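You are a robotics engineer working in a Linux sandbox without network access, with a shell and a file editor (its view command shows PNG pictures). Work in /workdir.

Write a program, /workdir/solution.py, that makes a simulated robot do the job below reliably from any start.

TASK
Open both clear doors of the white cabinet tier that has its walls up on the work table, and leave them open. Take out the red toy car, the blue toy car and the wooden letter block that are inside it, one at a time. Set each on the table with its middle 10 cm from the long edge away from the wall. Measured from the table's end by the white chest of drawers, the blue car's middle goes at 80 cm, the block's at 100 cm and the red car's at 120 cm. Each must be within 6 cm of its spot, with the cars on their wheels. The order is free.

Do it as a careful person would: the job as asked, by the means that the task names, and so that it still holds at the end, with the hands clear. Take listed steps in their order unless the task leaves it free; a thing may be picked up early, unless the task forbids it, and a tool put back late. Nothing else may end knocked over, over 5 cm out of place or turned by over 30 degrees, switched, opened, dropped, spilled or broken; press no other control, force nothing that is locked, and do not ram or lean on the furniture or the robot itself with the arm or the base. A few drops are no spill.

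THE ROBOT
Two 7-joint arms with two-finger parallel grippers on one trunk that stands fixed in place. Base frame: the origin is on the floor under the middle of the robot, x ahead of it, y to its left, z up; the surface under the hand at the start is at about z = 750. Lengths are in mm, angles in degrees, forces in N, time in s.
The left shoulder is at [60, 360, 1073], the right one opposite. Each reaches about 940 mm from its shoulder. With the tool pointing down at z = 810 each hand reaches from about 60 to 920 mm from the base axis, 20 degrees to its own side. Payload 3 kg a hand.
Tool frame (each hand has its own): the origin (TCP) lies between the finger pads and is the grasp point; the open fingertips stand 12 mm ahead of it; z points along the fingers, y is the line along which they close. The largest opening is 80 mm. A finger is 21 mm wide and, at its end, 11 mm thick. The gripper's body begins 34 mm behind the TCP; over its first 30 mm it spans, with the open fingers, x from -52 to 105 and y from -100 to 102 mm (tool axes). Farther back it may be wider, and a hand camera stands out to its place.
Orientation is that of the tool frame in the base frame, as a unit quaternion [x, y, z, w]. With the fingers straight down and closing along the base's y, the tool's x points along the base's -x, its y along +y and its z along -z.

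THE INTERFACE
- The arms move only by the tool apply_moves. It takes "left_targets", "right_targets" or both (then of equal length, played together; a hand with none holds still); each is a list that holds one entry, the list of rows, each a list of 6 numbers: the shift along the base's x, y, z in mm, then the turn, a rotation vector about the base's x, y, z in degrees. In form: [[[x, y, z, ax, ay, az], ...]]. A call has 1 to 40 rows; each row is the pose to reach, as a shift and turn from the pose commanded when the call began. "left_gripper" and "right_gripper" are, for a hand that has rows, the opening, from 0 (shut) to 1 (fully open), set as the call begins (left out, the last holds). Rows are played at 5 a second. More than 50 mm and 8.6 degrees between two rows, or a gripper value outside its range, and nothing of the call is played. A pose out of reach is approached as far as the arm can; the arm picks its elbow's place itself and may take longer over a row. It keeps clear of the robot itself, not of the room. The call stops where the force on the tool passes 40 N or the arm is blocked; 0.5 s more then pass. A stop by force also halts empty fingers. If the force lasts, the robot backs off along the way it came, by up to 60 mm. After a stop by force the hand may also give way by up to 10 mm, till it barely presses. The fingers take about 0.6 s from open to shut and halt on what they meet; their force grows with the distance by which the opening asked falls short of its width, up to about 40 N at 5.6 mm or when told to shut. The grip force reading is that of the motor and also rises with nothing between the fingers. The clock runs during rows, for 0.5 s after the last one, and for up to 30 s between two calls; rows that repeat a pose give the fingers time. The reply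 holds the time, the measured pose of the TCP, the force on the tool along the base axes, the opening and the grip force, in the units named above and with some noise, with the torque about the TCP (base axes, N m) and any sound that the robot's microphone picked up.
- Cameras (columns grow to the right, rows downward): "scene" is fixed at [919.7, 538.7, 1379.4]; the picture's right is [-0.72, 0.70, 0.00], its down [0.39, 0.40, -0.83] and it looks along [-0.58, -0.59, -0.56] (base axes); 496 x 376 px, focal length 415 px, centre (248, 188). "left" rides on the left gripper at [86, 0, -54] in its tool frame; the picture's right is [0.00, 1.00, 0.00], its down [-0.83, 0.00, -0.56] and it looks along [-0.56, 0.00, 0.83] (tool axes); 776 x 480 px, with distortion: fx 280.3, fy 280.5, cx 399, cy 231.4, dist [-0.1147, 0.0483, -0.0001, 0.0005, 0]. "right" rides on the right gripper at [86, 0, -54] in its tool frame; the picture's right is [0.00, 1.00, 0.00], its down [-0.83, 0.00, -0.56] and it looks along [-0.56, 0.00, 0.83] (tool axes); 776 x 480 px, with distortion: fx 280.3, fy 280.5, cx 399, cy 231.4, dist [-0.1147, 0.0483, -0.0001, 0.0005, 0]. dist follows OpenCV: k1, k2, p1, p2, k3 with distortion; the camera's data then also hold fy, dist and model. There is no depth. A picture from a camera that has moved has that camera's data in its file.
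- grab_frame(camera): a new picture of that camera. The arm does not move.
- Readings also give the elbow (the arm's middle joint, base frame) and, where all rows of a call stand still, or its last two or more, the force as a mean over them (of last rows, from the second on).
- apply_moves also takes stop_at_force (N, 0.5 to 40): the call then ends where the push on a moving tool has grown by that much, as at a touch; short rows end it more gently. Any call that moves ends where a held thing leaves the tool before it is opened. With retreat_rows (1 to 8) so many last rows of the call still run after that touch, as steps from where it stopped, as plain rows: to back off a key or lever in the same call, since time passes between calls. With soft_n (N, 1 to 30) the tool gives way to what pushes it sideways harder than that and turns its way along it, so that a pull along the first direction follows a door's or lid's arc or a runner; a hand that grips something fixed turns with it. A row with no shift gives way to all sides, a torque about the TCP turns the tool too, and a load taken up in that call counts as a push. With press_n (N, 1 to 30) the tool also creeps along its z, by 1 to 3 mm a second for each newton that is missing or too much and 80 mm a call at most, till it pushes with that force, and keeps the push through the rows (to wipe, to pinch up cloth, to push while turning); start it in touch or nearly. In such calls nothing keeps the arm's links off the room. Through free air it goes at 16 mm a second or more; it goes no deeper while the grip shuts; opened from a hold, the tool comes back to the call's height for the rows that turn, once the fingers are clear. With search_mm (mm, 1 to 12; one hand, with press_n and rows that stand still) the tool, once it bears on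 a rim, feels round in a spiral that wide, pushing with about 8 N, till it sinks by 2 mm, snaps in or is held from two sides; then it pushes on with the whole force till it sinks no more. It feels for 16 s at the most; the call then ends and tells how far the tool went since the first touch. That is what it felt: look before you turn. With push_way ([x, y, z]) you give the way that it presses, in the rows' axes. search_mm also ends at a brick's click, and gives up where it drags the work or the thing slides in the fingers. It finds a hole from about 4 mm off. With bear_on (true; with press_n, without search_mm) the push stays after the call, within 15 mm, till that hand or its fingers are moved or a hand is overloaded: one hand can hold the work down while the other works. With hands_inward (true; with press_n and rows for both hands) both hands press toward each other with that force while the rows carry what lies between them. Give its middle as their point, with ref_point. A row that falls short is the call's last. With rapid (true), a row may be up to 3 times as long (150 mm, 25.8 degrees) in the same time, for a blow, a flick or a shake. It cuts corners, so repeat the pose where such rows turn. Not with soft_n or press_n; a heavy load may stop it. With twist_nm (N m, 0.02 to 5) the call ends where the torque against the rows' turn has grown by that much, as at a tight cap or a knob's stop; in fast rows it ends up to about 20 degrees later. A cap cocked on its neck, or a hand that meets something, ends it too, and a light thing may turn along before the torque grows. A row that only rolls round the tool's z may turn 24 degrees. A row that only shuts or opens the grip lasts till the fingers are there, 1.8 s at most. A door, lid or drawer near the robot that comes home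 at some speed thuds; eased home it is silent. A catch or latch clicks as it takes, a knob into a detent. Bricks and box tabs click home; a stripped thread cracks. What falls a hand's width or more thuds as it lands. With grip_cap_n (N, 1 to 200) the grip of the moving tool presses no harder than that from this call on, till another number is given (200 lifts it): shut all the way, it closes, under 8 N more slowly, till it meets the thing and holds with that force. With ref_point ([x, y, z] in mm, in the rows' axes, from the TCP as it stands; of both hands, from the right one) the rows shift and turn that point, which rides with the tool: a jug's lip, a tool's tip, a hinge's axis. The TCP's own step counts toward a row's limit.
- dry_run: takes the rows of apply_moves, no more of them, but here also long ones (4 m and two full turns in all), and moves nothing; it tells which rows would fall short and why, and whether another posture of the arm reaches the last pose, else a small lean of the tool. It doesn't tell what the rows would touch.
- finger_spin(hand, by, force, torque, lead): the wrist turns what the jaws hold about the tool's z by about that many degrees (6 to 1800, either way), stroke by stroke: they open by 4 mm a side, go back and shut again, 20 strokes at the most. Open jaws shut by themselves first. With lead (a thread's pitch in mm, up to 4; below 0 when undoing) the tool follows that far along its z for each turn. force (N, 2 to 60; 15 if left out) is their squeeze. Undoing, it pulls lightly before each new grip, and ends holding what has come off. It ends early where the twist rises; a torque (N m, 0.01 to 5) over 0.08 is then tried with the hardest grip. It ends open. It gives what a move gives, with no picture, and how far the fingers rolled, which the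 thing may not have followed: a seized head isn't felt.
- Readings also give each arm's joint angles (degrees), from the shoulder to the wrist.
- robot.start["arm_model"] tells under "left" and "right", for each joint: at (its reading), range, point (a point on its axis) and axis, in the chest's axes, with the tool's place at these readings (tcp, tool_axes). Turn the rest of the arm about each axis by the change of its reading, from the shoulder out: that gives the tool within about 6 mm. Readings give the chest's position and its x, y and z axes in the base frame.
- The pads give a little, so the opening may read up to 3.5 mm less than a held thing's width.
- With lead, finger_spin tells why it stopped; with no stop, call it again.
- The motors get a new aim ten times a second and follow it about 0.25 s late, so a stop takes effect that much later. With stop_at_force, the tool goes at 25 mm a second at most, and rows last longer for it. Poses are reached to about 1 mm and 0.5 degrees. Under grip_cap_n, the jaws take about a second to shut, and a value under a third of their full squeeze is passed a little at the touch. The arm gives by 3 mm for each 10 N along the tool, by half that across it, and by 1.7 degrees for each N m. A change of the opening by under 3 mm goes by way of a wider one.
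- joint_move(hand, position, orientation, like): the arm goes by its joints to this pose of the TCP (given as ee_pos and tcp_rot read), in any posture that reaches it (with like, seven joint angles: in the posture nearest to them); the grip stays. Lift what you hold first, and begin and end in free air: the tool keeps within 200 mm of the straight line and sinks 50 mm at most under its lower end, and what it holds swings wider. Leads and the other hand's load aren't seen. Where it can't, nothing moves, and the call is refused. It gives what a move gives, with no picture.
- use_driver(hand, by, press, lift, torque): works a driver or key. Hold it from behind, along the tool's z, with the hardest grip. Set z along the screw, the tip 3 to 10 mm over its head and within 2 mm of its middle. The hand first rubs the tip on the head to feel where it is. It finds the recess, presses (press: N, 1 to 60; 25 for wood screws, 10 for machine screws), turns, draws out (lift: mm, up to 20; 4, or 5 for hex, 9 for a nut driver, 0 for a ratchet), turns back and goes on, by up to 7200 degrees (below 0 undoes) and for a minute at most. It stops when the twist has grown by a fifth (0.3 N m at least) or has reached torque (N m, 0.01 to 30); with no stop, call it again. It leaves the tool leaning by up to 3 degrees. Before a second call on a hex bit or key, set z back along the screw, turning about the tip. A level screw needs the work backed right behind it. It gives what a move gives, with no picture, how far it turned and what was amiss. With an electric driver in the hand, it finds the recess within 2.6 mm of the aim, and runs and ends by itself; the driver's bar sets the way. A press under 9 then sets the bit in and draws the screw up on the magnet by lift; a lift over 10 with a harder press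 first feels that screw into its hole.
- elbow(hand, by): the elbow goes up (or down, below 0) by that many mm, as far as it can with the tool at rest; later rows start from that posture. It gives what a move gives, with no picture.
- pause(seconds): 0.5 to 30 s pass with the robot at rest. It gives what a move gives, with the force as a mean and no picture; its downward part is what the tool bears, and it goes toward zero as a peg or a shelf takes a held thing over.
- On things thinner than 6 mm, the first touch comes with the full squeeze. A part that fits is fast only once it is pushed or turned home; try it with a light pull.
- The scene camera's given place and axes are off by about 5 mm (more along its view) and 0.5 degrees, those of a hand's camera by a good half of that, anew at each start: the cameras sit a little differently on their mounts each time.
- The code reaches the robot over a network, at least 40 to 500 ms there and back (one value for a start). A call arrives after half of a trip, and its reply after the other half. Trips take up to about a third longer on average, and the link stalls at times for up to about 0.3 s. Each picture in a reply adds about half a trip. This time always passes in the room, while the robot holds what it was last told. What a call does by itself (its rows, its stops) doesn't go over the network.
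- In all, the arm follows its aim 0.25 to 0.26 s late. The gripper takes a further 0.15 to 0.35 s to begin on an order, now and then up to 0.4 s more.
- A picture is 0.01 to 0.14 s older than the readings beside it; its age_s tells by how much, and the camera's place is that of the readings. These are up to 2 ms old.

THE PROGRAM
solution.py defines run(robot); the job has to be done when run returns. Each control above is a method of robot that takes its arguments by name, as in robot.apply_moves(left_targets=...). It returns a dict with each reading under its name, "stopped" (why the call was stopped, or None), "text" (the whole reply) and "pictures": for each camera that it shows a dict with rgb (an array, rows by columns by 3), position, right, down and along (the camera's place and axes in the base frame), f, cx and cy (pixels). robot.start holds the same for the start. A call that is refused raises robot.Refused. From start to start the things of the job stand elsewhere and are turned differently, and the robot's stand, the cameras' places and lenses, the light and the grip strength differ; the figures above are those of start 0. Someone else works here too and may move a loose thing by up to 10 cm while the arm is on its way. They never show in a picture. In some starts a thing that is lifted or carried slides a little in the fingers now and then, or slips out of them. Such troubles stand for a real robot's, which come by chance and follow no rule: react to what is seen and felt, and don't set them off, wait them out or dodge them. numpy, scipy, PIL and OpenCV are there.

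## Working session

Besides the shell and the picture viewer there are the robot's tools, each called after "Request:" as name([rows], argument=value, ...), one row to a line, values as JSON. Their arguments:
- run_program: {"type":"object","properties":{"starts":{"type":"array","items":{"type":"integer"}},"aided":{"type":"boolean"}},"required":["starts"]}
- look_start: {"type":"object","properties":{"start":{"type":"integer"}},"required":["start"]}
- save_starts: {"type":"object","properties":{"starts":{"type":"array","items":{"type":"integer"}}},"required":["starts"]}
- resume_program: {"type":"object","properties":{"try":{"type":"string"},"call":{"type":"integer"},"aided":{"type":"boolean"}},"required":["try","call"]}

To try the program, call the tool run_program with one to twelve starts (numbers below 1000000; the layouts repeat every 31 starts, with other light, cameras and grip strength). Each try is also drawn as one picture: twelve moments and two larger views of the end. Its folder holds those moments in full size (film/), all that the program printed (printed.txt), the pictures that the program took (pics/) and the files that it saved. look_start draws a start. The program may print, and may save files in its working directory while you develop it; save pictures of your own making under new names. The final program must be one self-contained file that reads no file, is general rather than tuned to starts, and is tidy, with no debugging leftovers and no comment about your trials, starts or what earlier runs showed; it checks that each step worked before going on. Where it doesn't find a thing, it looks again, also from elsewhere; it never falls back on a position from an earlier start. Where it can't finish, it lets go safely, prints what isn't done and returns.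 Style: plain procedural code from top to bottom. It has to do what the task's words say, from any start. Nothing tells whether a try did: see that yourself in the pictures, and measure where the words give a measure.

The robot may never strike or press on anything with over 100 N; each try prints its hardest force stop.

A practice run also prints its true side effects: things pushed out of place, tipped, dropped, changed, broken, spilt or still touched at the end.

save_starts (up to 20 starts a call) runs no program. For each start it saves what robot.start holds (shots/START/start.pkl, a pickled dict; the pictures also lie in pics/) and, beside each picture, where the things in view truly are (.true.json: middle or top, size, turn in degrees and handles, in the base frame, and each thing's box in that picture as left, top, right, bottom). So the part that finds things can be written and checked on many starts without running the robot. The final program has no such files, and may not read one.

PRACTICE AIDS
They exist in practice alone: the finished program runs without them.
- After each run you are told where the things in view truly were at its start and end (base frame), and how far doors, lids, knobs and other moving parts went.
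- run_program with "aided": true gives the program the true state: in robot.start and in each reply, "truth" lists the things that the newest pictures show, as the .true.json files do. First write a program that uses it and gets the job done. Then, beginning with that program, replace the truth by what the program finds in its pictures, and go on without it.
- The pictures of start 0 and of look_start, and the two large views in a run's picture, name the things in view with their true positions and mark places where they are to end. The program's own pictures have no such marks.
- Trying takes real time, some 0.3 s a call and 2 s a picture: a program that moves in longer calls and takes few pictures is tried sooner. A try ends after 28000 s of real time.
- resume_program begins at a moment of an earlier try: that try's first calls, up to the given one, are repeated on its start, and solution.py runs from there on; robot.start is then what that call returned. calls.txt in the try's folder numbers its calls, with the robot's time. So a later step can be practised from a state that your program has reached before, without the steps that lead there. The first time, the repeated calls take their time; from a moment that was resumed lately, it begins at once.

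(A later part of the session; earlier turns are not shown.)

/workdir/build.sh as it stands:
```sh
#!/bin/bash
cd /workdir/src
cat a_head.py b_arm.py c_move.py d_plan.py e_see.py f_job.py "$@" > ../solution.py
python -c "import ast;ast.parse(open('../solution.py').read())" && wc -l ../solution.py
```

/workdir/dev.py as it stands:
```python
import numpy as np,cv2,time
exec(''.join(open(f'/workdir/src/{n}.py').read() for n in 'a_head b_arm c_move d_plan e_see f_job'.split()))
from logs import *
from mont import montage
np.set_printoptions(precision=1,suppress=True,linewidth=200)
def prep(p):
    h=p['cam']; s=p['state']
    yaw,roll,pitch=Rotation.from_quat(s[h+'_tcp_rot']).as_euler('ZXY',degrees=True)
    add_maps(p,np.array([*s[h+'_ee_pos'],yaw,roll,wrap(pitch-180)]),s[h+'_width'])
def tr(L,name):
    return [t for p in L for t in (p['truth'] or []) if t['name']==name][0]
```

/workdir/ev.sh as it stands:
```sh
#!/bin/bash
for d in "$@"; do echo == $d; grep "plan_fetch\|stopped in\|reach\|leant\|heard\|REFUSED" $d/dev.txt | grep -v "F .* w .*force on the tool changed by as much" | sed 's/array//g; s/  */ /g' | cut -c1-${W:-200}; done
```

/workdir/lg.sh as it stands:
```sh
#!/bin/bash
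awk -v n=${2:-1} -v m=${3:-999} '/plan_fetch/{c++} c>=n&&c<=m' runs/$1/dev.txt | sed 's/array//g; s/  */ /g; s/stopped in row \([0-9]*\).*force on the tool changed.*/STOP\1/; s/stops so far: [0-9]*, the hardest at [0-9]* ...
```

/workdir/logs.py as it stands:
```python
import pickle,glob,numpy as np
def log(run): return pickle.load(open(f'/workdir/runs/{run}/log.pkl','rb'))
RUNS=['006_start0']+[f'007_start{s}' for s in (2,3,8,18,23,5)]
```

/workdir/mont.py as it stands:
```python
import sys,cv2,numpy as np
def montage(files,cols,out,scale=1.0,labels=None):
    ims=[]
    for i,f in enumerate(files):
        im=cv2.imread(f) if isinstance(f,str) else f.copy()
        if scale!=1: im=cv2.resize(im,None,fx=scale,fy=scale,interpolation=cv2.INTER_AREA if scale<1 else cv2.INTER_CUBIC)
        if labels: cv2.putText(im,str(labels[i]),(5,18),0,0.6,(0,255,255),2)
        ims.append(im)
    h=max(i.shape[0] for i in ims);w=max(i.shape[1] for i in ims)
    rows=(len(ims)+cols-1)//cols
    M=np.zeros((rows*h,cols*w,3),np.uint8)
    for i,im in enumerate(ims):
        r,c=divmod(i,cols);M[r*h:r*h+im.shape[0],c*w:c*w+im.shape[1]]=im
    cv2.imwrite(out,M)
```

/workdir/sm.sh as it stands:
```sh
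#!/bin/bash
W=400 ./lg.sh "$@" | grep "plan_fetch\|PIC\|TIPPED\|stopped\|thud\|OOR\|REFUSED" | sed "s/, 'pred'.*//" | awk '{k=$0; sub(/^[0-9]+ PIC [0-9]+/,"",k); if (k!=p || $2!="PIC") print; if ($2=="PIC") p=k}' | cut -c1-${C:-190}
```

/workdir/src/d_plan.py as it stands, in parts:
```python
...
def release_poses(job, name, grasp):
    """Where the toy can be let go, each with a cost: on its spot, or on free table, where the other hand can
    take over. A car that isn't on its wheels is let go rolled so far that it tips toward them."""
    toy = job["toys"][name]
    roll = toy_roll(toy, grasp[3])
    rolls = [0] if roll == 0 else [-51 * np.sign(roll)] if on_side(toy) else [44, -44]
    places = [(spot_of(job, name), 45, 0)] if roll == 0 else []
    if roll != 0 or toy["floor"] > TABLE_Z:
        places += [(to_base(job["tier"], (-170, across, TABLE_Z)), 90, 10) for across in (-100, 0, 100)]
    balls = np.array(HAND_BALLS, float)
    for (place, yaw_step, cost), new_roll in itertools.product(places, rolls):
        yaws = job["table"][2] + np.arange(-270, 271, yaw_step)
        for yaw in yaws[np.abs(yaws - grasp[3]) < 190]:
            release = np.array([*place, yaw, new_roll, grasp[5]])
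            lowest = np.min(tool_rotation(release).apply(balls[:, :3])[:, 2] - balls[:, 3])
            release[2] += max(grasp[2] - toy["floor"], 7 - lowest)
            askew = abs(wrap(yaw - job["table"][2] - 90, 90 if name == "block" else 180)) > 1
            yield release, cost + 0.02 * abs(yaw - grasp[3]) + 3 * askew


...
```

```bash
cd /workdir && C=170 ./sm.sh 019_start23 | head -50; grep -n ", 48)" runs/019_start23/dev.txt | head -3
```

```text
 > plan_fetch ('red car', 'left', ([815.1, 121.3, 797.4, 90.2, 0. , 10. ]), 34, ([ 54., 25., -42., 91., 28., 69., 94.]), ([330. , 199.4, 784.4, -0. , 0. , 10. ])
15 PIC 4 [('toy', 815, 126, 794, -90.0, 0), ('toy', 815, -94, 794, -90.0, 0), ('let', 785, 16, 781, -90.0, 0)] [[634.0, 16.0]] [0.0, 0.0]
26 PIC 6 [('toy', 325, 199, 781, -180.0, 0), ('toy', 815, -94, 794, -90.0, 0), ('let', 785, 16, 781, -90.0, 0)] [[634.0, 16.0]] [0.0, 0.0]
 > plan_fetch ('red car', 'right', ([327.2, 197.8, 791.2, 182. , 0. , -30. ]), 86, ([ 19., 35., 49., 81., 1., 89., -117.]), ([437.3, 9.5, 845. , 180. , 0. , 88. ])
33 PIC 8 [('toy', 353, 113, 781, 179.0, 0), ('toy', 815, -94, 794, -90.0, 0), ('let', 785, 16, 781, -90.0, 0)] [[634.0, 16.0]] [0.0, 0.0]
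*** TIPPED
 > plan_fetch ('red car', 'right', ([356.4, 110.2, 783. , 0. , 0. , 0. ]), 191, ([ 7., 2., 51., 116., -2., 62., 59.]), ([330. , 199.4, 783. , 90. , 0. , 0. ])
56 PIC 14 [('toy', 327, 194, 781, -91.0, 0), ('toy', 815, -94, 794, -90.0, 0), ('let', 785, 16, 781, -90.0, 0)] [[634.0, 16.0]] [0.0, 0.0]
 > plan_fetch ('red car', 'right', ([328.1, 198.5, 791.6, 90.1, 10. , -30. ]), 141, ([109., -0., -51., 125., 37., 40., -55.]), ([438.3, 65.9, 845. , -90. , 0. , 88. ])
72 PIC 17 [('toy', 437, 29, 781, -90.0, 180), ('toy', 815, -94, 794, -90.0, 0), ('let', 785, 16, 781, -90.0, 0)] [[634.0, 16.0]] [0.0, 0.0]
*** TIPPED
 > plan_fetch ('red car', 'right', ([440. , 26. , 799. , 89.7, 0. , 10. ]), 91, ([ 49., 5., -1., 111., -7., 72., -39.]), ([467.8, 111.1, 799. , 90. , -44. , 10. ])
97 PIC 23 [('toy', 465, 109, 779, -90.0, 111), ('toy', 815, -94, 794, -90.0, 0), ('let', 785, 16, 781, -90.0, 0)] [[634.0, 16.0]] [0.0, 0.0]
 > plan_fetch ('red car', 'right', ([477.6, 105. , 793. , 88.5, 11. , 0. ]), 26, ([ 6., 27., 48., 90., -11., 78., -34.]), ([468. , 10.8, 808.3, 90. , -51. , 0. ])
118 PIC 28 [('toy', 477, 7, 792, -90.0, 48), ('toy', 815, -94, 794, -90.0, 0), ('let', 785, 16, 781, -90.0, 0)] [[634.0, 16.0]] [0.0, 0.0]
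 > plan_fetch ('red car', 'right', ([486.1, 25.4, 783. , 85.1, 0. , 0. ]), 44, ([ 42., 4., -0., 112., 0., 63., -43.]), ([330. , 199.4, 783. , 90. , 0. , 0. ])
137 PIC 34 [('toy', 466, 8, 781, -96.0, 0), ('toy', 815, -94, 794, -90.0, 0), ('let', 785, 16, 781, -90.0, 0)] [[634.0, 16.0]] [0.0, 0.0]
 > plan_fetch ('red car', 'right', ([468.8, 5.1, 783. , 82.7, 0. , 0. ]), 61, ([-10., -0., 52., 118., 0., 62., -41.]), ([330. , 199.4, 783. , 90. , 0. , 0. ])
155 PIC 39 [('toy', 330, 194, 781, -90.0, 0), ('toy', 815, -94, 794, -90.0, 0), ('let', 785, 16, 781, -90.0, 0)] [[634.0, 16.0]] [0.0, 0.0]
 > plan_fetch ('red car', 'right', ([331.3, 198.6, 791.6, 90.3, 10. , -30. ]), 144, ([108., 0., -50., 124., 38., 40., -56.]), ([438.2, 64.4, 845. , -90. , 0. , 88. ])
171 PIC 42 [('toy', 433, 30, 781, -90.0, 180), ('toy', 815, -94, 794, -90.0, 0), ('let', 785, 16, 781, -90.0, 0)] [[634.0, 16.0]] [0.0, 0.0]
*** TIPPED
 > plan_fetch ('red car', 'right', ([435.9, 26.8, 799. , 89.4, 0. , 10. ]), 95, ([ 49., 4., -1., 111., -7., 72., -38.]), ([467.7, 110.7, 799. , 90. , -44. , 10. ])
196 PIC 48 [('toy', 463, 110, 779, -92.0, 111), ('toy', 815, -94, 794, -90.0, 0), ('let', 785, 16, 781, -90.0, 0)] [[634.0, 16.0]] [0.0, 0.0]
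 > plan_fetch ('red car', 'right', ([477. , 106.9, 793. , 86.9, 11. , 0. ]), 27, ([ 6., 27., 48., 90., -11., 78., -32.]), ([468. , 12.1, 808.3, 90. , -51. , 0. ])
217 PIC 53 [('toy', 444, 7, 781, -90.0, 0), ('toy', 815, -94, 794, -90.0, 0), ('let', 785, 16, 781, -90.0, 0)] [[634.0, 16.0]] [0.0, 0.0]
 > plan_fetch ('red car', 'right', ([446. , 4.1, 783. , 90.1, 0. , 0. ]), 85, ([-11., -5., 53., 121., 5., 62., -50.]), ([330. , 199.4, 783. , 90. , 0. , 0. ])
235 PIC 58 [('toy', 330, 195, 781, -90.0, 0), ('toy', 815, -94, 794, -90.0, 0), ('let', 785, 16, 781, -90.0, 0)] [[634.0, 16.0]] [0.0, 0.0]
168:118 PIC 28 [('toy', 477, 7, 792, -90.0, 48), ('toy', 815, -94, 794, -90.0, 0), ('let', 785, 16, 781, -90.0, 0)] [[634.0, 16.0]] [0.0, 0.0]
171:120 PIC 29 [('toy', 477, 7, 792, -90.0, 48), ('toy', 815, -94, 794, -90.0, 0), ('let', 785, 16, 781, -90.0, 0)] [[634.0, 16.0]] [0.0, 0.0]
176:122 PIC 30 [('toy', 477, 7, 792, -90.0, 48), ('toy', 815, -94, 794, -90.0, 0), ('let', 785, 16, 781, -90.0, 0)] [[634.0, 16.0]] [0.0, 0.0]
```

```bash
cd /workdir && sed -i 's/\[-51 \* np.sign(roll)\]/[-55 * np.sign(roll)]/' src/d_plan.py && ./build.sh && cat cover3.py | head -70
```

```text
881 ../solution.py
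from dev import *
import sys,pickle
from multiprocessing import Pool
st=pickle.load(open('shots/0/start.pkl','rb'))
def mk(X,Y,tx,ty):
    toy=lambda u,v,yaw:{'place':np.array([X+u,Y+v,yaw],float),'roll':0,'floor':763.}
    return {'tried':{'left':[],'right':[]},'readings':st,'arms':st['arm_model'],'tier':np.array([X,Y,0.]),'table':np.array([180.+tx,-1000+ty,0]),'toys':{'red car':toy(181,110,-90),'blue car':toy(181,-110,-90),'block':toy(151,0,-90)}}
L=[(559,0,0,0),(615,0,50,0),(584,-35,0,0),(561,-50,0,-50),(584,-94,0,-50),(584,19,0,0),(634,16,50,0),(608,0,0,0),(584,-26,0,-50),(584,-49,0,0)]
def overlap(job,n):
    t=job['toys'][n]; h=(18,18) if n=='block' else (62,31)
    pts=to_base(t['place'],[(a*h[0],b*h[1],z) for a in np.linspace(-1,1,7) for b in(-1,0,1) for z in((780,) if n=='block' else (780,800))])
    for pl,(lo,hi) in ((pl,b) for pl,bs in obstacles(job,n) for b in bs):
        l=to_local(pl,pts)
        if (np.linalg.norm(l-np.clip(l,lo,hi),axis=1)<2).any(): return True
    return False
def show(job,n,b):
    if not b: return None
    J=solve_joints(job,b['hand'],b['joints'][None],b['out'][0][None],8)[0]
    si=try_paths(job,b['hand'],b['joints'][None],b['in'][None],HAND_BALLS,[])[1]
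    g,s=try_paths(job,b['hand'],J,b['out'][None],HAND_BALLS,obstacles(job,n))
    return '%s %s J3=%.0f gap %.0f spare %.0f | z%.0f out %s gap %.0f spare %.0f'%(b['hand'],b['in'][3][3:].round(),b['joints'][2],b['gap'],si[0],b['out'][0][2],b['out'][5].round(),g[0],s[0])
def case(mode,i,seed=0):
    rng=np.random.default_rng(i+1000*seed)
    l=L[rng.integers(len(L))] if mode!='nom' else L[i//3%10]; n=['red car','blue car','block'][i%3]
    job=mk(*l); X,Y=l[:2]
    for m in list(SPOTS)[:i%3]: job['toys'][m].update(place=np.array([*spot_of(job,m)[:2],90]),floor=750.)
    t=job['toys'][n]; p0=t['place'].copy()
    while mode!='nom':
        if mode=='stage':
            t['place']=np.array([X-170,Y+rng.choice([-100,0,100]),rng.choice([0,90])],float); t['floor']=750.
        elif mode=='move':
            a=rng.uniform(0,6.28);r=rng.uniform(50,100); t['place']=p0+[r*np.cos(a),r*np.sin(a),rng.uniform(-15,15)]
        elif mode=='drop':
            t['place']=np.array([X+rng.uniform(20,300),Y+rng.uniform(-200,200),rng.uniform(-180,180)]); t['roll']=0 if n=='block' else rng.choice([0,0,180,111,-111])
        else:
            t['place']=np.array([rng.uniform(job['table'][0]+30,X-25),rng.uniform(-380,380),rng.uniform(-180,180)]); t['floor']=750.; t['roll']=0 if n=='block' else rng.choice([0,0,180,111,-111])
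        if not overlap(job,n): break
    return l,job,n
def one(a):
    l,job,n=case(*a); t=job['toys'][n]
    t0=time.time(); b=plan_fetch(job,n); T=time.time()-t0
    return b is not None,T,b and b['gap'],'%d %s %s %s r%d %s'%(a[1],l,n,(t['place']-[l[0],l[1],0]).round(),t['roll'],show(job,n,b))
if __name__=='__main__':
    mode=sys.argv[1]; seed=int(sys.argv[3]) if len(sys.argv)>3 else 0
    R=Pool().map(one,[(mode,i,seed) for i in range(int(sys.argv[2]))],1)
    for ok,T,g,s in R:
        if not ok or mode=='nom' or len(sys.argv)>4: print(s)
    print(np.mean([r[0] for r in R]),'time',np.mean([r[1] for r in R]),np.max([r[1] for r in R]),'gap<6',np.mean([r[2]<6 for r in R if r[0]]))
```

```bash
cd /workdir && export OMP_NUM_THREADS=1 && cat dev.py | head; time python cover3.py nom 30; python cover3.py stage 30; python cover3.py move 45
```

```text
import numpy as np,cv2,time
exec(''.join(open(f'/workdir/src/{n}.py').read() for n in 'a_head b_arm c_move d_plan e_see f_job'.split()))
from logs import *
from mont import montage
np.set_printoptions(precision=1,suppress=True,linewidth=200)
def prep(p):
    h=p['cam']; s=p['state']
    yaw,roll,pitch=Rotation.from_quat(s[h+'_tcp_rot']).as_euler('ZXY',degrees=True)
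    add_maps(p,np.array([*s[h+'_ee_pos'],yaw,roll,wrap(pitch-180)]),s[h+'_width'])
def tr(L,name):
0 (559, 0, 0, 0) red car [181. 110. -90.] r0 right [-90.   0.  30.] J3=6 gap 29 spare 12 | z1025 out [280. 200. 791. -45.   0.  30.] gap 42 spare 12
1 (559, 0, 0, 0) blue car [ 181. -110.  -90.] r0 left [90.  0. 30.] J3=6 gap 29 spare 12 | z1025 out [ 280. -200.  791.   45.    0.   30.] gap 42 spare 12
2 (559, 0, 0, 0) block [151.   0. -90.] r0 right [ 0. 10. 10.] J3=1 gap 36 spare 14 | z1025 out [280.   0. 776.  90.   0.  10.] gap 48 spare 14
3 (615, 0, 50, 0) red car [181. 110. -90.] r0 left [90.  0. 10.] J3=-43 gap 39 spare 16 | z1025 out [330. 200. 784.   0.   0.  10.] gap 77 spare 9
4 (615, 0, 50, 0) blue car [ 181. -110.  -90.] r0 right [-90.   0.  10.] J3=-43 gap 39 spare 16 | z1025 out [ 330. -200.  784.    0.    0.   10.] gap 77 spare 9
5 (615, 0, 50, 0) block [151.   0. -90.] r0 right [ 90.  10. -30.] J3=51 gap 27 spare 11 | z1025 out [330.   0. 780. 180.   0. -30.] gap 34 spare 11
6 (584, -35, 0, 0) red car [181. 110. -90.] r0 right [-90.   0.  30.] J3=6 gap 29 spare 11 | z1025 out [280. 200. 791.   0.   0.  30.] gap 43 spare 16
7 (584, -35, 0, 0) blue car [ 181. -110.  -90.] r0 right [-90.   0.  10.] J3=1 gap 29 spare 16 | z1025 out [414. -35. 784.  90.   0.  10.] gap 29 spare 16
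8 (584, -35, 0, 0) block [151.   0. -90.] r0 right [ 90.  10. -20.] J3=2 gap 40 spare 18 | z1025 out [280.   0. 778. 180.   0. -20.] gap 36 spare 18
9 (561, -50, 0, -50) red car [181. 110. -90.] r0 right [-90.   0.  30.] J3=5 gap 29 spare 17 | z1025 out [280. 150. 791.  90.   0.  30.] gap 33 spare 18
10 (561, -50, 0, -50) blue car [ 181. -110.  -90.] r0 right [90.  0. 10.] J3=-50 gap 22 spare 28 | z1025 out [391. -50. 784.  90.   0.  10.] gap 32 spare 16
11 (561, -50, 0, -50) block [151.   0. -90.] r0 right [ 0.  0. 10.] J3=-45 gap 30 spare 12 | z1025 out [280. -50. 771.   0.   0.  10.] gap 36 spare 12
12 (584, -94, 0, -50) red car [181. 110. -90.] r0 right [-90.   0.  30.] J3=5 gap 29 spare 19 | z1025 out [280. 150. 791.  90.   0.  30.] gap 34 spare 22
13 (584, -94, 0, -50) blue car [ 181. -110.  -90.] r0 right [90.  0. 10.] J3=-50 gap 22 spare 27 | z1025 out [414.   6. 784.  90.   0.  10.] gap 32 spare 16
14 (584, -94, 0, -50) block [151.   0. -90.] r0 right [ 0. 10. 10.] J3=49 gap 27 spare 17 | z1025 out [280. -50. 776.  90.   0.  10.] gap 50 spare 17
15 (584, 19, 0, 0) red car [181. 110. -90.] r0 left [90.  0.  0.] J3=-47 gap 33 spare 16 | z1025 out [414. -81. 783. -90.   0.   0.] gap 34 spare 15
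16 (584, 19, 0, 0) blue car [ 181. -110.  -90.] r0 right [-90.   0.  10.] J3=-45 gap 39 spare 19 | z1025 out [414.  19. 784.  90.   0.  10.] gap 29 spare 20
17 (584, 19, 0, 0) block [151.   0. -90.] r0 left [-90. -10. -20.] J3=2 gap 39 spare 16 | z1025 out [ 280.    0.  778. -180.    0.  -20.] gap 36 spare 16
18 (634, 16, 50, 0) red car [181. 110. -90.] r0 left [90.  0. 10.] J3=-43 gap 37 spare 12 | z1025 out [330. 200. 784.   0.   0.  10.] gap 85 spare 9
19 (634, 16, 50, 0) blue car [ 181. -110.  -90.] r0 right [-90.   0.  10.] J3=-42 gap 29 spare 8 | z1025 out [ 330. -200.  784.    0.    0.   10.] gap 78 spare 9
20 (634, 16, 50, 0) block [151.   0. -90.] r0 left [88.  3. 29.] J3=-8 gap 14 spare 11 | z1025 out [330.   0. 773.   0.   0.  29.] gap 35 spare 12
21 (608, 0, 0, 0) red car [181. 110. -90.] r0 left [90.  0.  0.] J3=-46 gap 27 spare 16 | z1025 out [ 438. -100.  783.  -90.    0.    0.] gap 34 spare 16
22 (608, 0, 0, 0) blue car [ 181. -110.  -90.] r0 right [-90.   0.   0.] J3=-46 gap 28 spare 16 | z1025 out [438. 100. 783.  90.   0.   0.] gap 34 spare 16
23 (608, 0, 0, 0) block [151.   0. -90.] r0 left [90. 10. 30.] J3=4 gap 34 spare 13 | z1025 out [280.   0. 780.   0.   0.  30.] gap 36 spare 13
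24 (584, -26, 0, -50) red car [181. 110. -90.] r0 right [-90.   0.  30.] J3=6 gap 29 spare 9 | z1025 out [280. 150. 791.  90.   0.  30.] gap 35 spare 15
25 (584, -26, 0, -50) blue car [ 181. -110.  -90.] r0 right [-90.   0.  10.] J3=1 gap 28 spare 15 | z1025 out [414. -26. 784.  90.   0.  10.] gap 29 spare 15
26 (584, -26, 0, -50) block [151.   0. -90.] r0 right [ 90.  10. -20.] J3=2 gap 40 spare 17 | z1025 out [280. -50. 778. 180.   0. -20.] gap 36 spare 17
27 (584, -49, 0, 0) red car [181. 110. -90.] r0 right [-90.   0.  30.] J3=5 gap 29 spare 13 | z1025 out [280. 200. 791.   0.   0.  30.] gap 40 spare 17
28 (584, -49, 0, 0) blue car [ 181. -110.  -90.] r0 right [-90.   0.  10.] J3=1 gap 31 spare 17 | z1025 out [414. -49. 784.  90.   0.  10.] gap 29 spare 17
29 (584, -49, 0, 0) block [151.   0. -90.] r0 right [ 90.  10. -20.] J3=2 gap 40 spare 19 | z1025 out [280.   0. 778. 180.   0. -20.] gap 36 spare 18
1.0 time 3.4458123683929442 8.228504657745361 gap<6 0.0
1.0 time 2.17575040658315 4.651186227798462 gap<6 0.0
1.0 time 5.173474677403768 14.031224012374878 gap<6 0.0
real	0m56.178s
user	1m46.864s
sys	0m0.395s
```

```bash
cd /workdir && export OMP_NUM_THREADS=1 && python cover3.py drop 60 | tail -15; python cover3.py table 60 | tail -12; ./build.sh dev_log.py
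```

```text
6 (584, -94, 0, -50) red car [296.  53.  63.] r111 None
8 (608, 0, 0, 0) block [296. -73. 104.] r0 None
12 (634, 16, 50, 0) red car [ 285. -124. -115.] r0 None
13 (584, -26, 0, -50) blue car [259. 124. -86.] r-111 None
18 (584, -26, 0, -50) red car [292.  26.  52.] r111 None
28 (634, 16, 50, 0) blue car [ 268.  106. -168.] r-111 None
40 (584, 19, 0, 0) blue car [213. 169.  -9.] r0 None
51 (561, -50, 0, -50) red car [ 106.  -98. -100.] r-111 None
54 (561, -50, 0, -50) red car [279. 173.  -9.] r0 None
0.85 time 8.768009837468465 29.386719226837158 gap<6 0.058823529411764705
41 (634, 16, 50, 0) block [-106. -300.  118.] r0 None
59 (608, 0, 0, 0) block [ -90. -291.  -44.] r0 None
0.9666666666666667 time 7.059468424320221 25.89789319038391 gap<6 0.017241379310344827
924 ../solution.py
```

Request:
run_program(starts=[35,40,33,44], aided=true)

```text
start 35: the program ran to its end; ended at 381 s after 151 calls; force stops 0; side effects: none; picture: runs/020_start35/film.png
truly, at the start (base frame, mm): base tier left door middle [561.0, 59.0, 871.0], turned to 0.0 degrees (shut 0.0, open 150.0); base tier right door middle [561.0, -159.0, 871.0], turned to 0.0 degrees (shut 0.0, open 150.0); toy car middle [742.0, 60.0, 794.0], turned -90.0 degrees; work table front strip top [305.0, -50.0, 750.0], turned -90.0 degrees; toy car middle [742.0, -160.0, 794.0], turned -90.0 degrees; letter block middle [712.0, -50.0, 781.0], turned -90.0 degrees; base tier left side panel middle [762.0, 185.0, 872.0], turned to 90.0 degrees (shut 0.0, open 90.0); base tier front snap bead middle [563.0, -50.0, 967.0], slid to 0.0 (shut 0.0, open 4.0); base tier right snap bead middle [762.0, -283.0, 967.0], slid to 0.0 (shut 0.0, open 4.0); base tier door frame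 middle [561.0, -50.0, 846.0], turned to 90.0 degrees (shut 0.0, open 90.0); base tier right side panel middle [762.0, -285.0, 872.0], turned to 90.0 degrees (shut 0.0, open 90.0); next tier right side panel middle [687.0, 378.0, 779.0], turned to -0.0 degrees (shut 0.0, open 90.0); base tier back snap bead middle [961.0, -50.0, 967.0], slid to 0.0 (shut 0.0, open 4.0); next tier right door middle [589.0, 411.0, 768.0], turned to -0.0 degrees (shut 0.0, open 150.0); base tier middle [762.0, -50.0, 769.0], turned -90.0 degrees; rubber mallet middle [515.0, -520.0, 779.0], turned -86.0 degrees
truly, at the end (base frame, mm): base tier left door middle [480.0, 232.0, 871.0], turned to 133.4 degrees (shut 0.0, open 150.0); base tier right door middle [486.0, -340.0, 871.0], turned to 135.2 degrees (shut 0.0, open 150.0); toy car middle [285.0, 149.0, 781.0], turned 90.0 degrees; work table front strip top [305.0, -50.0, 750.0], turned -90.0 degrees; toy car middle [280.0, -237.0, 781.0], turned -90.0 degrees; letter block middle [283.0, -47.0, 768.0], turned -90.0 degrees; rubber mallet middle [515.0, -520.0, 779.0], turned -86.0 degrees; sponge middle [510.0, -770.0, 766.0]; next tier left door middle [589.0, 629.0, 768.0], turned to -0.0 degrees (shut 0.0, open 150.0); next tier door frame middle [564.0, 520.0, 768.0], turned to -0.0 degrees (shut 0.0, open 90.0); rolled socks middle [519.0, 852.0, 776.0]; next tier left side panel middle [687.0, 662.0, 779.0], turned to -0.0 degrees (shut 0.0, open 90.0)
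truly, parts that move: base tier left door turns from 0 (shut) to 150 (open) degrees: 0 at the start, 0 to 133.4 on the way, 133.4 at the end; base tier right door turns from 0 (shut) to 150 (open) degrees: 0 at the start, 0 to 135.5 on the way, 135.2 at the end; base tier left side panel turns from 0 (shut) to 90 (open) degrees: 90 at the start, 90 to 90 on the way, 90 at the end; base tier front snap bead slides from 0 (shut) to 4 (open) mm: 0 at the start, 0 to 0.1 on the way, 0 at the end; base tier right snap bead slides from 0 (shut) to 4 (open) mm: 0 at the start, 0 to 0 on the way, 0 at the end; base tier door frame turns from 0 (shut) to 90 (open) degrees: 90 at the start, 89.9 to 90 on the way, 90 at the end; base tier right side panel turns from 0 (shut) to 90 (open) degrees: 90 at the start, 90 to 90 on the way, 90 at the end; next tier right side panel turns from 0 (shut) to 90 (open) degrees: -0 at the start, -0 to -0 on the way, -0 at the end
Done: both doors are open and the three toys are on their spots.

start 40: the program ran to its end; ended at 325 s after 140 calls; force stops 0; side effects: none; picture: runs/020_start40/film.png
truly, at the start (base frame, mm): base tier left door middle [584.0, 83.0, 871.0], turned to 0.0 degrees (shut 0.0, open 150.0); base tier right door middle [584.0, -135.0, 871.0], turned to 0.0 degrees (shut 0.0, open 150.0); toy car middle [765.0, 84.0, 794.0], turned -90.0 degrees; work table front strip top [305.0, -50.0, 750.0], turned -90.0 degrees; toy car middle [765.0, -136.0, 794.0], turned -90.0 degrees; letter block middle [735.0, -26.0, 781.0], turned -90.0 degrees; base tier left snap bead middle [785.0, 207.0, 967.0], slid to 0.0 (shut 0.0, open 4.0); base tier right snap bead middle [785.0, -259.0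, 967.0], slid to 0.0 (shut 0.0, open 4.0); base tier front snap bead middle [586.0, -26.0, 967.0], slid to 0.0 (shut 0.0, open 4.0); base tier left side panel middle [785.0, 209.0, 872.0], turned to 90.0 degrees (shut 0.0, open 90.0); base tier right side panel middle [785.0, -261.0, 872.0], turned to 90.0 degrees (shut 0.0, open 90.0); base tier door frame middle [584.0, -26.0, 846.0], turned to 90.0 degrees (shut 0.0, open 90.0); next tier right side panel middle [710.0, 402.0, 779.0], turned to -0.0 degrees (shut 0.0, open 90.0); next tier right door middle [612.0, 435.0, 768.0], turned to -0.0 degrees (shut 0.0, open 150.0); rubber mallet middle [515.0, -520.0, 779.0], turned -86.0 degrees
truly, at the end (base frame, mm): base tier left door middle [504.0, 256.0, 871.0], turned to 134.2 degrees (shut 0.0, open 150.0); base tier right door middle [509.0, -315.0, 871.0], turned to 134.2 degrees (shut 0.0, open 150.0); toy car middle [283.0, 167.0, 781.0], turned 90.0 degrees; work table front strip top [305.0, -50.0, 750.0], turned -90.0 degrees; toy car middle [283.0, -242.0, 781.0], turned 90.0 degrees; letter block middle [280.0, -39.0, 768.0], turned 0.0 degrees; rubber mallet middle [515.0, -520.0, 779.0], turned -86.0 degrees; sponge middle [510.0, -770.0, 766.0]; next tier left door middle [612.0, 653.0, 768.0], turned to -0.0 degrees (shut 0.0, open 150.0); next tier door frame middle [587.0, 544.0, 768.0], turned to -0.0 degrees (shut 0.0, open 90.0); next tier left side panel middle [710.0, 686.0, 779.0], turned to -0.0 degrees (shut 0.0, open 90.0); next tier right door middle [612.0, 435.0, 768.0], turned to -0.0 degrees (shut 0.0, open 150.0)
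truly, parts that move: base tier left door turns from 0 (shut) to 150 (open) degrees: 0 at the start, 0 to 134.4 on the way, 134.2 at the end; base tier right door turns from 0 (shut) to 150 (open) degrees: 0 at the start, 0 to 134.4 on the way, 134.2 at the end; base tier left snap bead slides from 0 (shut) to 4 (open) mm: 0 at the start, 0 to 0 on the way, 0 at the end; base tier right snap bead slides from 0 (shut) to 4 (open) mm: 0 at the start, 0 to 0 on the way, 0 at the end; base tier front snap bead slides from 0 (shut) to 4 (open) mm: 0 at the start, 0 to 0 on the way, 0 at the end; base tier left side panel turns from 0 (shut) to 90 (open) degrees: 90 at the start, 90 to 90 on the way, 90 at the end; base tier right side panel turns from 0 (shut) to 90 (open) degrees: 90 at the start, 90 to 90 on the way, 90 at the end; base tier door frame turns from 0 (shut) to 90 (open) degrees: 90 at the start, 90 to 90 on the way, 90 at the end
Done: both doors are open and the three toys are on their spots.

start 33: the program ran to its end; ended at 384 s after 153 calls; force stops 0; side effects: none; picture: runs/020_start33/film.png
truly, at the start (base frame, mm): base tier left door middle [615.0, 109.0, 871.0], turned to 0.0 degrees (shut 0.0, open 150.0); base tier right door middle [615.0, -109.0, 871.0], turned to 0.0 degrees (shut 0.0, open 150.0); toy car middle [796.0, 110.0, 794.0], turned -90.0 degrees; work table front strip top [355.0, 0.0, 750.0], turned -90.0 degrees; toy car middle [796.0, -110.0, 794.0], turned -90.0 degrees; letter block middle [766.0, 0.0, 781.0], turned -90.0 degrees; base tier right snap bead middle [816.0, -234.0, 967.0], slid to 0.0 (shut 0.0, open 4.0); base tier front snap bead middle [617.0, 0.0, 967.0], slid to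 0.0 (shut 0.0, open 4.0); base tier right side panel middle [816.0, -235.0, 872.0], turned to 90.0 degrees (shut 0.0, open 90.0); base tier left snap bead middle [816.0, 233.0, 967.0], slid to 0.0 (shut 0.0, open 4.0); base tier door frame middle [615.0, 0.0, 846.0], turned to 90.0 degrees (shut 0.0, open 90.0); base tier left side panel middle [816.0, 235.0, 872.0], turned to 90.0 degrees (shut 0.0, open 90.0); base tier middle [816.0, 0.0, 769.0], turned -90.0 degrees; next tier right side panel middle [741.0, 428.0, 779.0], turned to -0.0 degrees (shut 0.0, open 90.0); next tier right door middle [643.0, 461.0, 768.0], turned to -0.0 degrees (shut 0.0, open 150.0); base tier back snap bead middle [1015.0, 0.0, 967.0], slid to 0.0 (shut 0.0, open 4.0)
truly, at the end (base frame, mm): base tier left door middle [538.0, 285.0, 871.0], turned to 134.0 degrees (shut 0.0, open 150.0); base tier right door middle [540.0, -287.0, 871.0], turned to 134.6 degrees (shut 0.0, open 150.0); toy car middle [331.0, 204.0, 781.0], turned 180.0 degrees; work table front strip top [355.0, 0.0, 750.0], turned -90.0 degrees; toy car middle [332.0, -194.0, 781.0], turned -90.0 degrees; letter block middle [333.0, 3.0, 768.0], turned 0.0 degrees; sponge middle [560.0, -720.0, 766.0]; rubber mallet middle [565.0, -470.0, 779.0], turned -86.0 degrees; next tier door frame middle [618.0, 570.0, 768.0], turned to -0.0 degrees (shut 0.0, open 90.0); next tier left door middle [643.0, 679.0, 768.0], turned to -0.0 degrees (shut 0.0, open 150.0); rolled socks middle [569.0, 902.0, 776.0]
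truly, parts that move: base tier left door turns from 0 (shut) to 150 (open) degrees: 0 at the start, 0 to 134.2 on the way, 134 at the end; base tier right door turns from 0 (shut) to 150 (open) degrees: 0 at the start, 0 to 134.7 on the way, 134.6 at the end; base tier right snap bead slides from 0 (shut) to 4 (open) mm: 0 at the start, 0 to 0 on the way, 0 at the end; base tier front snap bead slides from 0 (shut) to 4 (open) mm: 0 at the start, 0 to 0 on the way, 0 at the end; base tier right side panel turns from 0 (shut) to 90 (open) degrees: 90 at the start, 90 to 90 on the way, 90 at the end; base tier left snap bead slides from 0 (shut) to 4 (open) mm: 0 at the start, 0 to 0 on the way, 0 at the end; base tier door frame turns from 0 (shut) to 90 (open) degrees: 90 at the start, 89.9 to 90 on the way, 90 at the end; base tier left side panel turns from 0 (shut) to 90 (open) degrees: 90 at the start, 90 to 90 on the way, 90 at the end
Done: both doors are open and the three toys are on their spots.

start 44: the program ran to its end; ended at 306 s after 121 calls; force stops 0; side effects: none; picture: runs/020_start44/film.png
truly, at the start (base frame, mm): base tier left door middle [584.0, 66.0, 871.0], turned to 0.0 degrees (shut 0.0, open 150.0); base tier right door middle [584.0, -152.0, 871.0], turned to 0.0 degrees (shut 0.0, open 150.0); toy car middle [765.0, 67.0, 794.0], turned -90.0 degrees; work table front strip top [305.0, 0.0, 750.0], turned -90.0 degrees; toy car middle [765.0, -153.0, 794.0], turned -90.0 degrees; letter block middle [735.0, -43.0, 781.0], turned -90.0 degrees; base tier left snap bead middle [785.0, 190.0, 967.0], slid to 0.0 (shut 0.0, open 4.0); base tier front snap bead middle [586.0, -43.0, 967.0], slid to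 0.0 (shut 0.0, open 4.0); base tier left side panel middle [785.0, 192.0, 872.0], turned to 90.0 degrees (shut 0.0, open 90.0); base tier right snap bead middle [785.0, -277.0, 967.0], slid to 0.0 (shut 0.0, open 4.0); next tier right side panel middle [710.0, 385.0, 779.0], turned to -0.0 degrees (shut 0.0, open 90.0); next tier right door middle [612.0, 418.0, 768.0], turned to -0.0 degrees (shut 0.0, open 150.0); base tier door frame middle [584.0, -43.0, 846.0], turned to 90.0 degrees (shut 0.0, open 90.0); base tier right side panel middle [785.0, -278.0, 872.0], turned to 90.0 degrees (shut 0.0, open 90.0); next tier door frame middle [587.0, 527.0, 768.0], turned to -0.0 degrees (shut 0.0, open 90.0); next tier back snap bead middle [712.0, 527.0, 766.0], slid to 0.0 (shut 0.0, open 4.0)
truly, at the end (base frame, mm): base tier left door middle [504.0, 239.0, 871.0], turned to 133.9 degrees (shut 0.0, open 150.0); base tier right door middle [509.0, -334.0, 871.0], turned to 135.7 degrees (shut 0.0, open 150.0); toy car middle [285.0, 207.0, 781.0], turned -45.0 degrees; work table front strip top [305.0, 0.0, 750.0], turned -90.0 degrees; toy car middle [286.0, -194.0, 781.0], turned 90.0 degrees; letter block middle [286.0, 6.0, 768.0], turned 0.0 degrees; rubber mallet middle [515.0, -470.0, 779.0], turned -86.0 degrees; sponge middle [510.0, -720.0, 766.0]; next tier left door middle [612.0, 636.0, 768.0], turned to -0.0 degrees (shut 0.0, open 150.0); next tier door frame middle [587.0, 527.0, 768.0], turned to -0.0 degrees (shut 0.0, open 90.0); rolled socks middle [519.0, 902.0, 776.0]; next tier left side panel middle [710.0, 669.0, 779.0], turned to -0.0 degrees (shut 0.0, open 90.0); spray bottle trigger middle [744.0, -909.0, 975.0], turned to -0.0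 degrees (shut 0.0, open 20.0)
truly, parts that move: base tier left door turns from 0 (shut) to 150 (open) degrees: 0 at the start, 0 to 133.9 on the way, 133.9 at the end; base tier right door turns from 0 (shut) to 150 (open) degrees: 0 at the start, 0 to 136.2 on the way, 135.7 at the end; base tier left snap bead slides from 0 (shut) to 4 (open) mm: 0 at the start, 0 to 0 on the way, 0 at the end; base tier front snap bead slides from 0 (shut) to 4 (open) mm: 0 at the start, 0 to 0 on the way, 0 at the end; base tier left side panel turns from 0 (shut) to 90 (open) degrees: 90 at the start, 90 to 90 on the way, 90 at the end; base tier right snap bead slides from 0 (shut) to 4 (open) mm: 0 at the start, 0 to 0 on the way, 0 at the end; next tier right side panel turns from 0 (shut) to 90 (open) degrees: -0 at the start, -0 to -0 on the way, -0 at the end; next tier right door turns from 0 (shut) to 150 (open) degrees: -0 at the start, -0 to -0 on the way, -0 at the end
Done: both doors are open and the three toys are on their spots.
```

View /workdir/runs/020_start35/film.png

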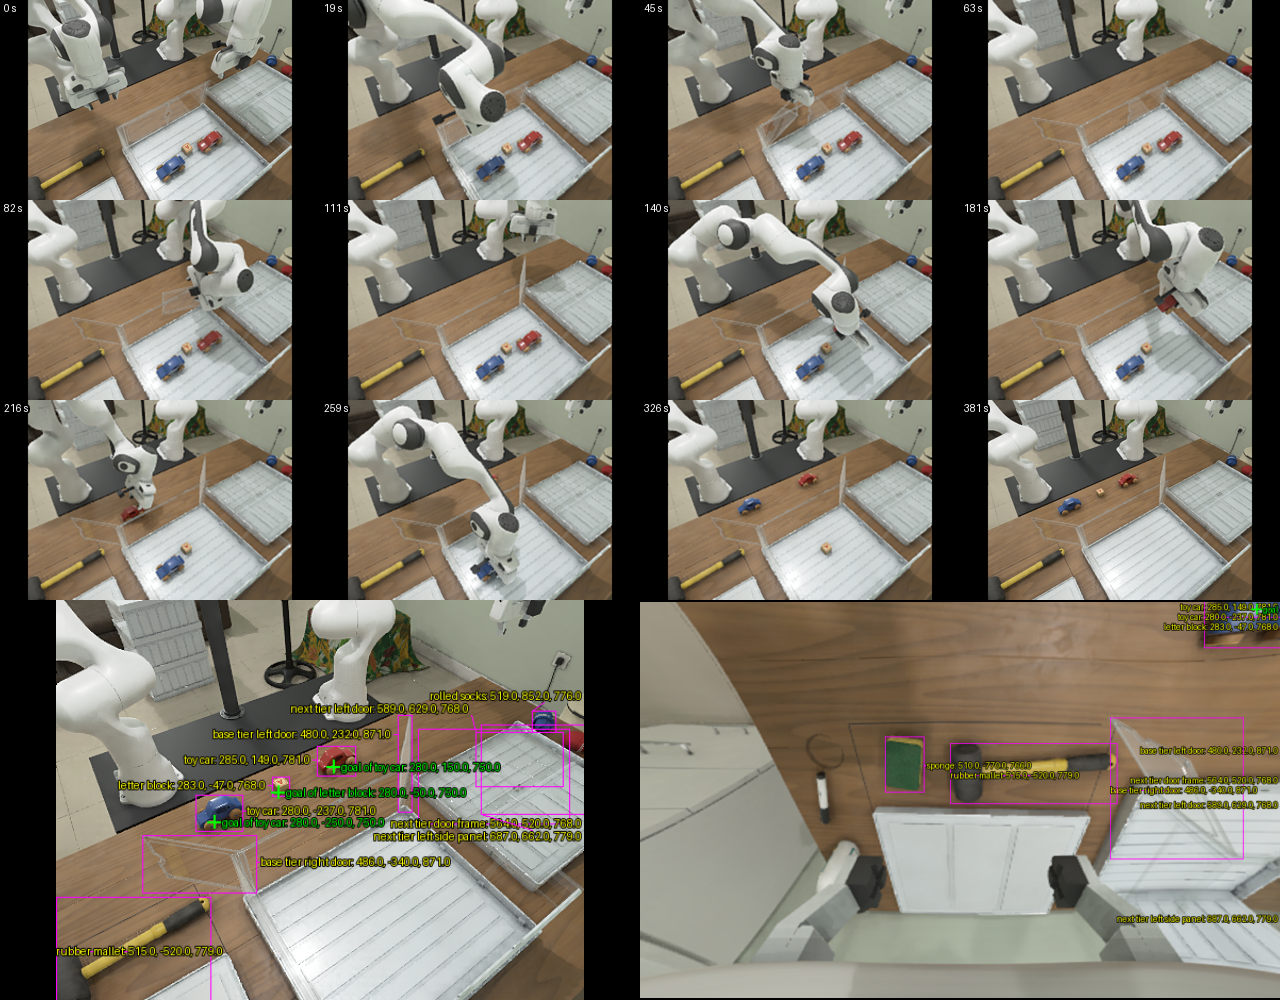

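```bash
cd /workdir && for d in runs/020_*; do echo == $d; C=200 ./sm.sh $(basename $d); done; ./ev.sh runs/020_* | grep -v plan_fetch
```

```text
== runs/020_start33
 > plan_fetch ('red car', 'left', ([792.9, 109.8, 797.4, 89.8, 0. , 10. ]), 37, ([ 58., 21., -44., 96., 26., 67., 96.]), ([331.9, 203.3, 784.4, -0.3, 0. , 10. ])
54 PIC 6 [('toy', 794, 110, 794, -90.0, 0), ('toy', 794, -110, 794, -90.0, 0), ('let', 764, 0, 781, -90.0, 0)] [[613.0, 0.0]] [134.0, 134.6]
56 PIC 7 [('toy', 733, 117, 794, -90.0, 0), ('toy', 794, -110, 794, -90.0, 0), ('let', 764, 0, 781, -90.0, 0)] [[613.0, 0.0]] [134.0, 134.6]
 > plan_fetch ('red car', 'left', ([732.1, 116.6, 799. , 89.4, 10. , 10. ]), 26, ([ 52., 28., -42., 85., 31., 83., 96.]), ([331.9, 203.3, 786. , -0.3, 0. , 10. ])
71 172.1 a l [746 129 861] F [0 0 0] w 0.1 J [ 37 55 -33 72 41 72 88] stopped in row 4 (left hand): the held thing left the tool; the commanded pose is now the measured one
72 173.0 a l [746 129 862] F [ 0 -1 0] w 0.1 J [ 37 55 -32 72 41 71 88] stopped in row 1 (left hand): the held thing left the tool; the commanded pose is now the measured one
76 PIC 12 [('toy', 753, 125, 794, -106.0, 0), ('toy', 794, -110, 794, -90.0, 0), ('let', 764, 0, 781, -90.0, 0)] [[613.0, 0.0]] [134.0, 134.6]
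 > plan_fetch ('red car', 'left', ([753.1, 124.6, 797.4, 73.9, 0. , 10. ]), 15, ([ 56., 23., -43., 94., 27., 71., 80.]), ([331.9, 203.3, 784.4, -0.3, 0. , 10. ])
92 PIC 16 [('toy', 331, 204, 781, 180.0, 0), ('toy', 794, -110, 794, -90.0, 0), ('let', 764, 0, 781, -90.0, 0)] [[613.0, 0.0]] [134.0, 134.6]
 > plan_fetch ('blue car', 'right', ([ 794.2, -113.2, 797.4, -89. , 0. , 10. ]), 39, ([ 58., 22., -44., 96., 27., 67., 95.]), ([ 330. , -196.7, 784.4, -0.3, 0. , 10. ])
104 252.1 a r [ 450 -125 912] F [-1 1 1] w 0.1 J [ 68 3 -39 140 13 45 35] heard: thud stopped in row 17 (right hand): the held thing left the tool; the commanded pose is now the measured one
109 PIC 19 [('toy', 331, 204, 781, 180.0, 0), ('toy', 529, 31, 781, -91.0, 0), ('let', 764, 0, 781, -90.0, 0)] [[613.0, 0.0]] [134.0, 134.6]
 > plan_fetch ('blue car', 'left', ([526.7, 29.6, 790.4, -92.2, 20.1, 18.5]), 23, ([ -3., -1., 44., 119., -9., 61., -46.]), ([ 330. , -196.7, 790.4, -90.3, 0. , 18.5])
128 PIC 24 [('toy', 331, 204, 781, 180.0, 0), ('toy', 332, -194, 781, -90.0, 0), ('let', 764, 0, 781, -90.0, 0)] [[613.0, 0.0]] [134.0, 134.6]
 > plan_fetch ('block', 'right', ([764.2, -0.5, 792.7, 90. , 10. , -30. ]), 29, ([-19., 32., 51., 91., 8., 62., -65.]), ([330.9, 3.3, 779.7, 179.7, 0. , -30. ])
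144 PIC 27 [('toy', 331, 204, 781, 180.0, 0), ('toy', 332, -194, 781, -90.0, 0), ('let', 333, 3, 768, 0.0, 0)] [[613.0, 0.0]] [134.0, 134.6]
== runs/020_start35
 > plan_fetch ('red car', 'right', ([737.4, 57.6, 801.1, -89.6, 0. , 20. ]), 35, ([ 67., 21., -40., 98., 36., 60., 102.]), ([283.7, 154.1, 788.1, 89.9, 0. , 20. ])
54 PIC 6 [('toy', 738, 59, 794, -90.0, 0), ('toy', 739, -161, 794, -90.0, 0), ('let', 708, -51, 781, -90.0, 0)] [[557.0, -52.0]] [133.4, 135.2]
56 PIC 7 [('toy', 667, 101, 794, -90.0, 0), ('toy', 739, -161, 794, -90.0, 0), ('let', 708, -51, 781, -90.0, 0)] [[557.0, -52.0]] [133.4, 135.2]
 > plan_fetch ('red car', 'left', ([668.9, 96.1, 797.4, 88.5, 10. , 0. ]), 13, ([ 64., 26., -45., 89., 21., 83., 104.]), ([ 391.5, -153.7, 784.4, -90.1, 0. , 0. ])
79 PIC 12 [('toy', 391, -154, 781, 90.0, 0), ('toy', 739, -161, 794, -90.0, 0), ('let', 708, -51, 781, -90.0, 0)] [[557.0, -52.0]] [133.4, 135.2]
 > plan_fetch ('red car', 'right', ([ 390. , -157.5, 788.1, 89.8, 0. , 20. ]), 64, ([ 40., -18., 1., 136., -15., 76., -43.]), ([283.7, 154.1, 788.1, 89.9, 0. , 20. ])
95 PIC 15 [('toy', 285, 149, 781, 90.0, 0), ('toy', 739, -161, 794, -90.0, 0), ('let', 708, -51, 781, -90.0, 0)] [[557.0, -52.0]] [133.4, 135.2]
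 > plan_fetch ('blue car', 'right', ([ 738.9, -161.8, 797.4, 90.7, 0. , 10. ]), 20, ([ 70., 14., -50., 106., 1., 69., -71.]), ([391. , -53.7, 784.4, 89.9, 0. , 10. ])
110 PIC 18 [('toy', 285, 149, 781, 90.0, 0), ('toy', 391, -59, 781, -90.0, 0), ('let', 708, -51, 781, -90.0, 0)] [[557.0, -52.0]] [133.4, 135.2]
 > plan_fetch ('blue car', 'left', ([392.1, -55.5, 783. , -90.9, 0. , 0. ]), 62, ([ -2., -5., 53., 121., 4., 62., -43.]), ([ 282.7, -245.9, 783. , -90.1, 0. , 0. ])
126 PIC 21 [('toy', 285, 149, 781, 90.0, 0), ('toy', 280, -237, 781, -90.0, 0), ('let', 708, -51, 781, -90.0, 0)] [[557.0, -52.0]] [133.4, 135.2]
 > plan_fetch ('block', 'right', ([709.8, -53. , 784. , 1.9, 0. , 10. ]), 29, ([ 64., 26., -45., 88., 22., 83., 14.]), ([283.2, -45.9, 771. , -0.1, 0. , 10. ])
142 PIC 24 [('toy', 285, 149, 781, 90.0, 0), ('toy', 280, -237, 781, -90.0, 0), ('let', 283, -47, 768, -90.0, 0)] [[557.0, -52.0]] [133.4, 135.2]
== runs/020_start40
 > plan_fetch ('red car', 'right', ([752.6, 81.8, 804.2, -89.2, 0. , 30. ]), 29, ([ 26., 19., 6., 98., 31., 51., 103.]), ([283.4, 160.9, 791.2, 90. , 0. , 30. ])
53 PIC 6 [('toy', 760, 83, 794, -90.0, 0), ('toy', 762, -137, 794, -89.0, 0), ('let', 731, -28, 781, -90.0, 0)] [[581.0, -29.0]] [134.2, 134.2]
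65 PIC 8 [('toy', 283, 167, 781, 90.0, 0), ('toy', 762, -137, 794, -89.0, 0), ('let', 731, -28, 781, -90.0, 0)] [[581.0, -29.0]] [134.2, 134.2]
 > plan_fetch ('blue car', 'right', ([ 755.4, -137.5, 797.4, -88.9, 0. , 10. ]), 29, ([ 18., 8., 1., 108., 11., 61., 103.]), ([405. , -29.4, 784.4, 90. , 0. , 10. ])
81 PIC 11 [('toy', 283, 167, 781, 90.0, 0), ('toy', 405, -30, 781, 90.0, 0), ('let', 731, -28, 781, -90.0, 0)] [[581.0, -29.0]] [134.2, 134.2]
 > plan_fetch ('blue car', 'left', ([405.7, -29.7, 784.4, -90. , 0. , 10. ]), 62, ([ 52., 1., -1., 115., -7., 72., -36.]), ([ 283.1, -239.1, 784.4, -90. , 0. , 10. ])
97 PIC 14 [('toy', 283, 167, 781, 90.0, 0), ('toy', 283, -242, 781, 90.0, 0), ('let', 731, -28, 781, -90.0, 0)] [[581.0, -29.0]] [134.2, 134.2]
 > plan_fetch ('block', 'right', ([725.6, -28.5, 791.1, 91.9, 10. , -20. ]), 42, ([ 21., 18., 2., 95., 23., 70., -76.]), ([283.3, -39.1, 778.1, 180. , 0. , -20. ])
113 PIC 17 [('toy', 283, 167, 781, 90.0, 0), ('toy', 283, -242, 781, 90.0, 0), ('let', 280, -39, 768, 0.0, 0)] [[581.0, -29.0]] [134.2, 134.2]
 > plan_fetch ('block', 'right', ([217.5, 225.2, 783.3, 176.3, -16.1, 20. ]), 20, ([ 46., -1., 34., 125., -26., 42., -76.]), ([283.3, -39.1, 783.3, 135. , 0. , 20. ])
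117 PIC 18 [('toy', 283, 167, 781, 90.0, 0), ('toy', 283, -242, 781, 90.0, 0), ('let', 280, -39, 768, 0.0, 0)] [] [134.2, 134.2]
124 PIC 20 [('toy', 283, 167, 781, 90.0, 0), ('toy', 283, -242, 781, 90.0, 0), ('let', 280, -39, 768, 0.0, 0)] [[581.0, -29.0]] [134.2, 134.2]
== runs/020_start44
 > plan_fetch ('red car', 'right', ([755.2, 64.7, 804.2, -89. , 0. , 30. ]), 30, ([ 25., 18., 5., 100., 32., 52., 101.]), ([286. , 206. , 791.2, -45.1, 0. , 30. ])
53 PIC 6 [('toy', 760, 65, 794, -90.0, 0), ('toy', 762, -155, 794, -90.0, 0), ('let', 731, -45, 781, -90.0, 0)] [[580.0, -46.0]] [133.9, 135.7]
64 PIC 8 [('toy', 285, 207, 781, -45.0, 0), ('toy', 762, -155, 794, -90.0, 0), ('let', 731, -45, 781, -90.0, 0)] [[580.0, -46.0]] [133.9, 135.7]
 > plan_fetch ('blue car', 'right', ([ 757.5, -155. , 797.4, -88.5, 0. , 10. ]), 29, ([ 16., 8., 1., 109., 11., 61., 101.]), ([406.7, -44. , 784.4, 89.9, 0. , 10. ])
80 PIC 11 [('toy', 285, 207, 781, -45.0, 0), ('toy', 406, -48, 781, 90.0, 0), ('let', 731, -45, 781, -90.0, 0)] [[580.0, -46.0]] [133.9, 135.7]
 > plan_fetch ('blue car', 'left', ([404.7, -46.1, 783. , -90.1, 0. , 0. ]), 65, ([ -4., -4., 53., 121., 4., 62., -43.]), ([ 285.5, -194. , 783. , -90.1, 0. , 0. ])
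96 PIC 14 [('toy', 285, 207, 781, -45.0, 0), ('toy', 286, -194, 781, 90.0, 0), ('let', 731, -45, 781, -90.0, 0)] [[580.0, -46.0]] [133.9, 135.7]
 > plan_fetch ('block', 'right', ([727.9, -46.4, 789.4, 0. , 10. , 10. ]), 40, ([23., 19., 1., 91., 13., 75., 20.]), ([285.8, 6. , 776.4, 89.9, 0. , 10. ])
112 PIC 17 [('toy', 285, 207, 781, -45.0, 0), ('toy', 286, -194, 781, 90.0, 0), ('let', 286, 6, 768, 0.0, 0)] [[580.0, -46.0]] [133.9, 135.7]
== runs/020_start33
71 172.1 a l [746 129 861] F [0 0 0] w 0.1 J [ 37 55 -33 72 41 72 88] stopped in row 4 (left hand): the held thing left the tool; the commanded pose is now the measured one
72 173.0 a l [746 129 862] F [ 0 -1 0] w 0.1 J [ 37 55 -32 72 41 71 88] stopped in row 1 (left hand): the held thing left the tool; the commanded pose is now the measured one
104 252.1 a r [ 450 -125 912] F [-1 1 1] w 0.1 J [ 68 3 -39 140 13 45 35] heard: thud stopped in row 17 (right hand): the held thing left the tool; the commanded pose is now the measured one
== runs/020_start35
== runs/020_start40
== runs/020_start44
```

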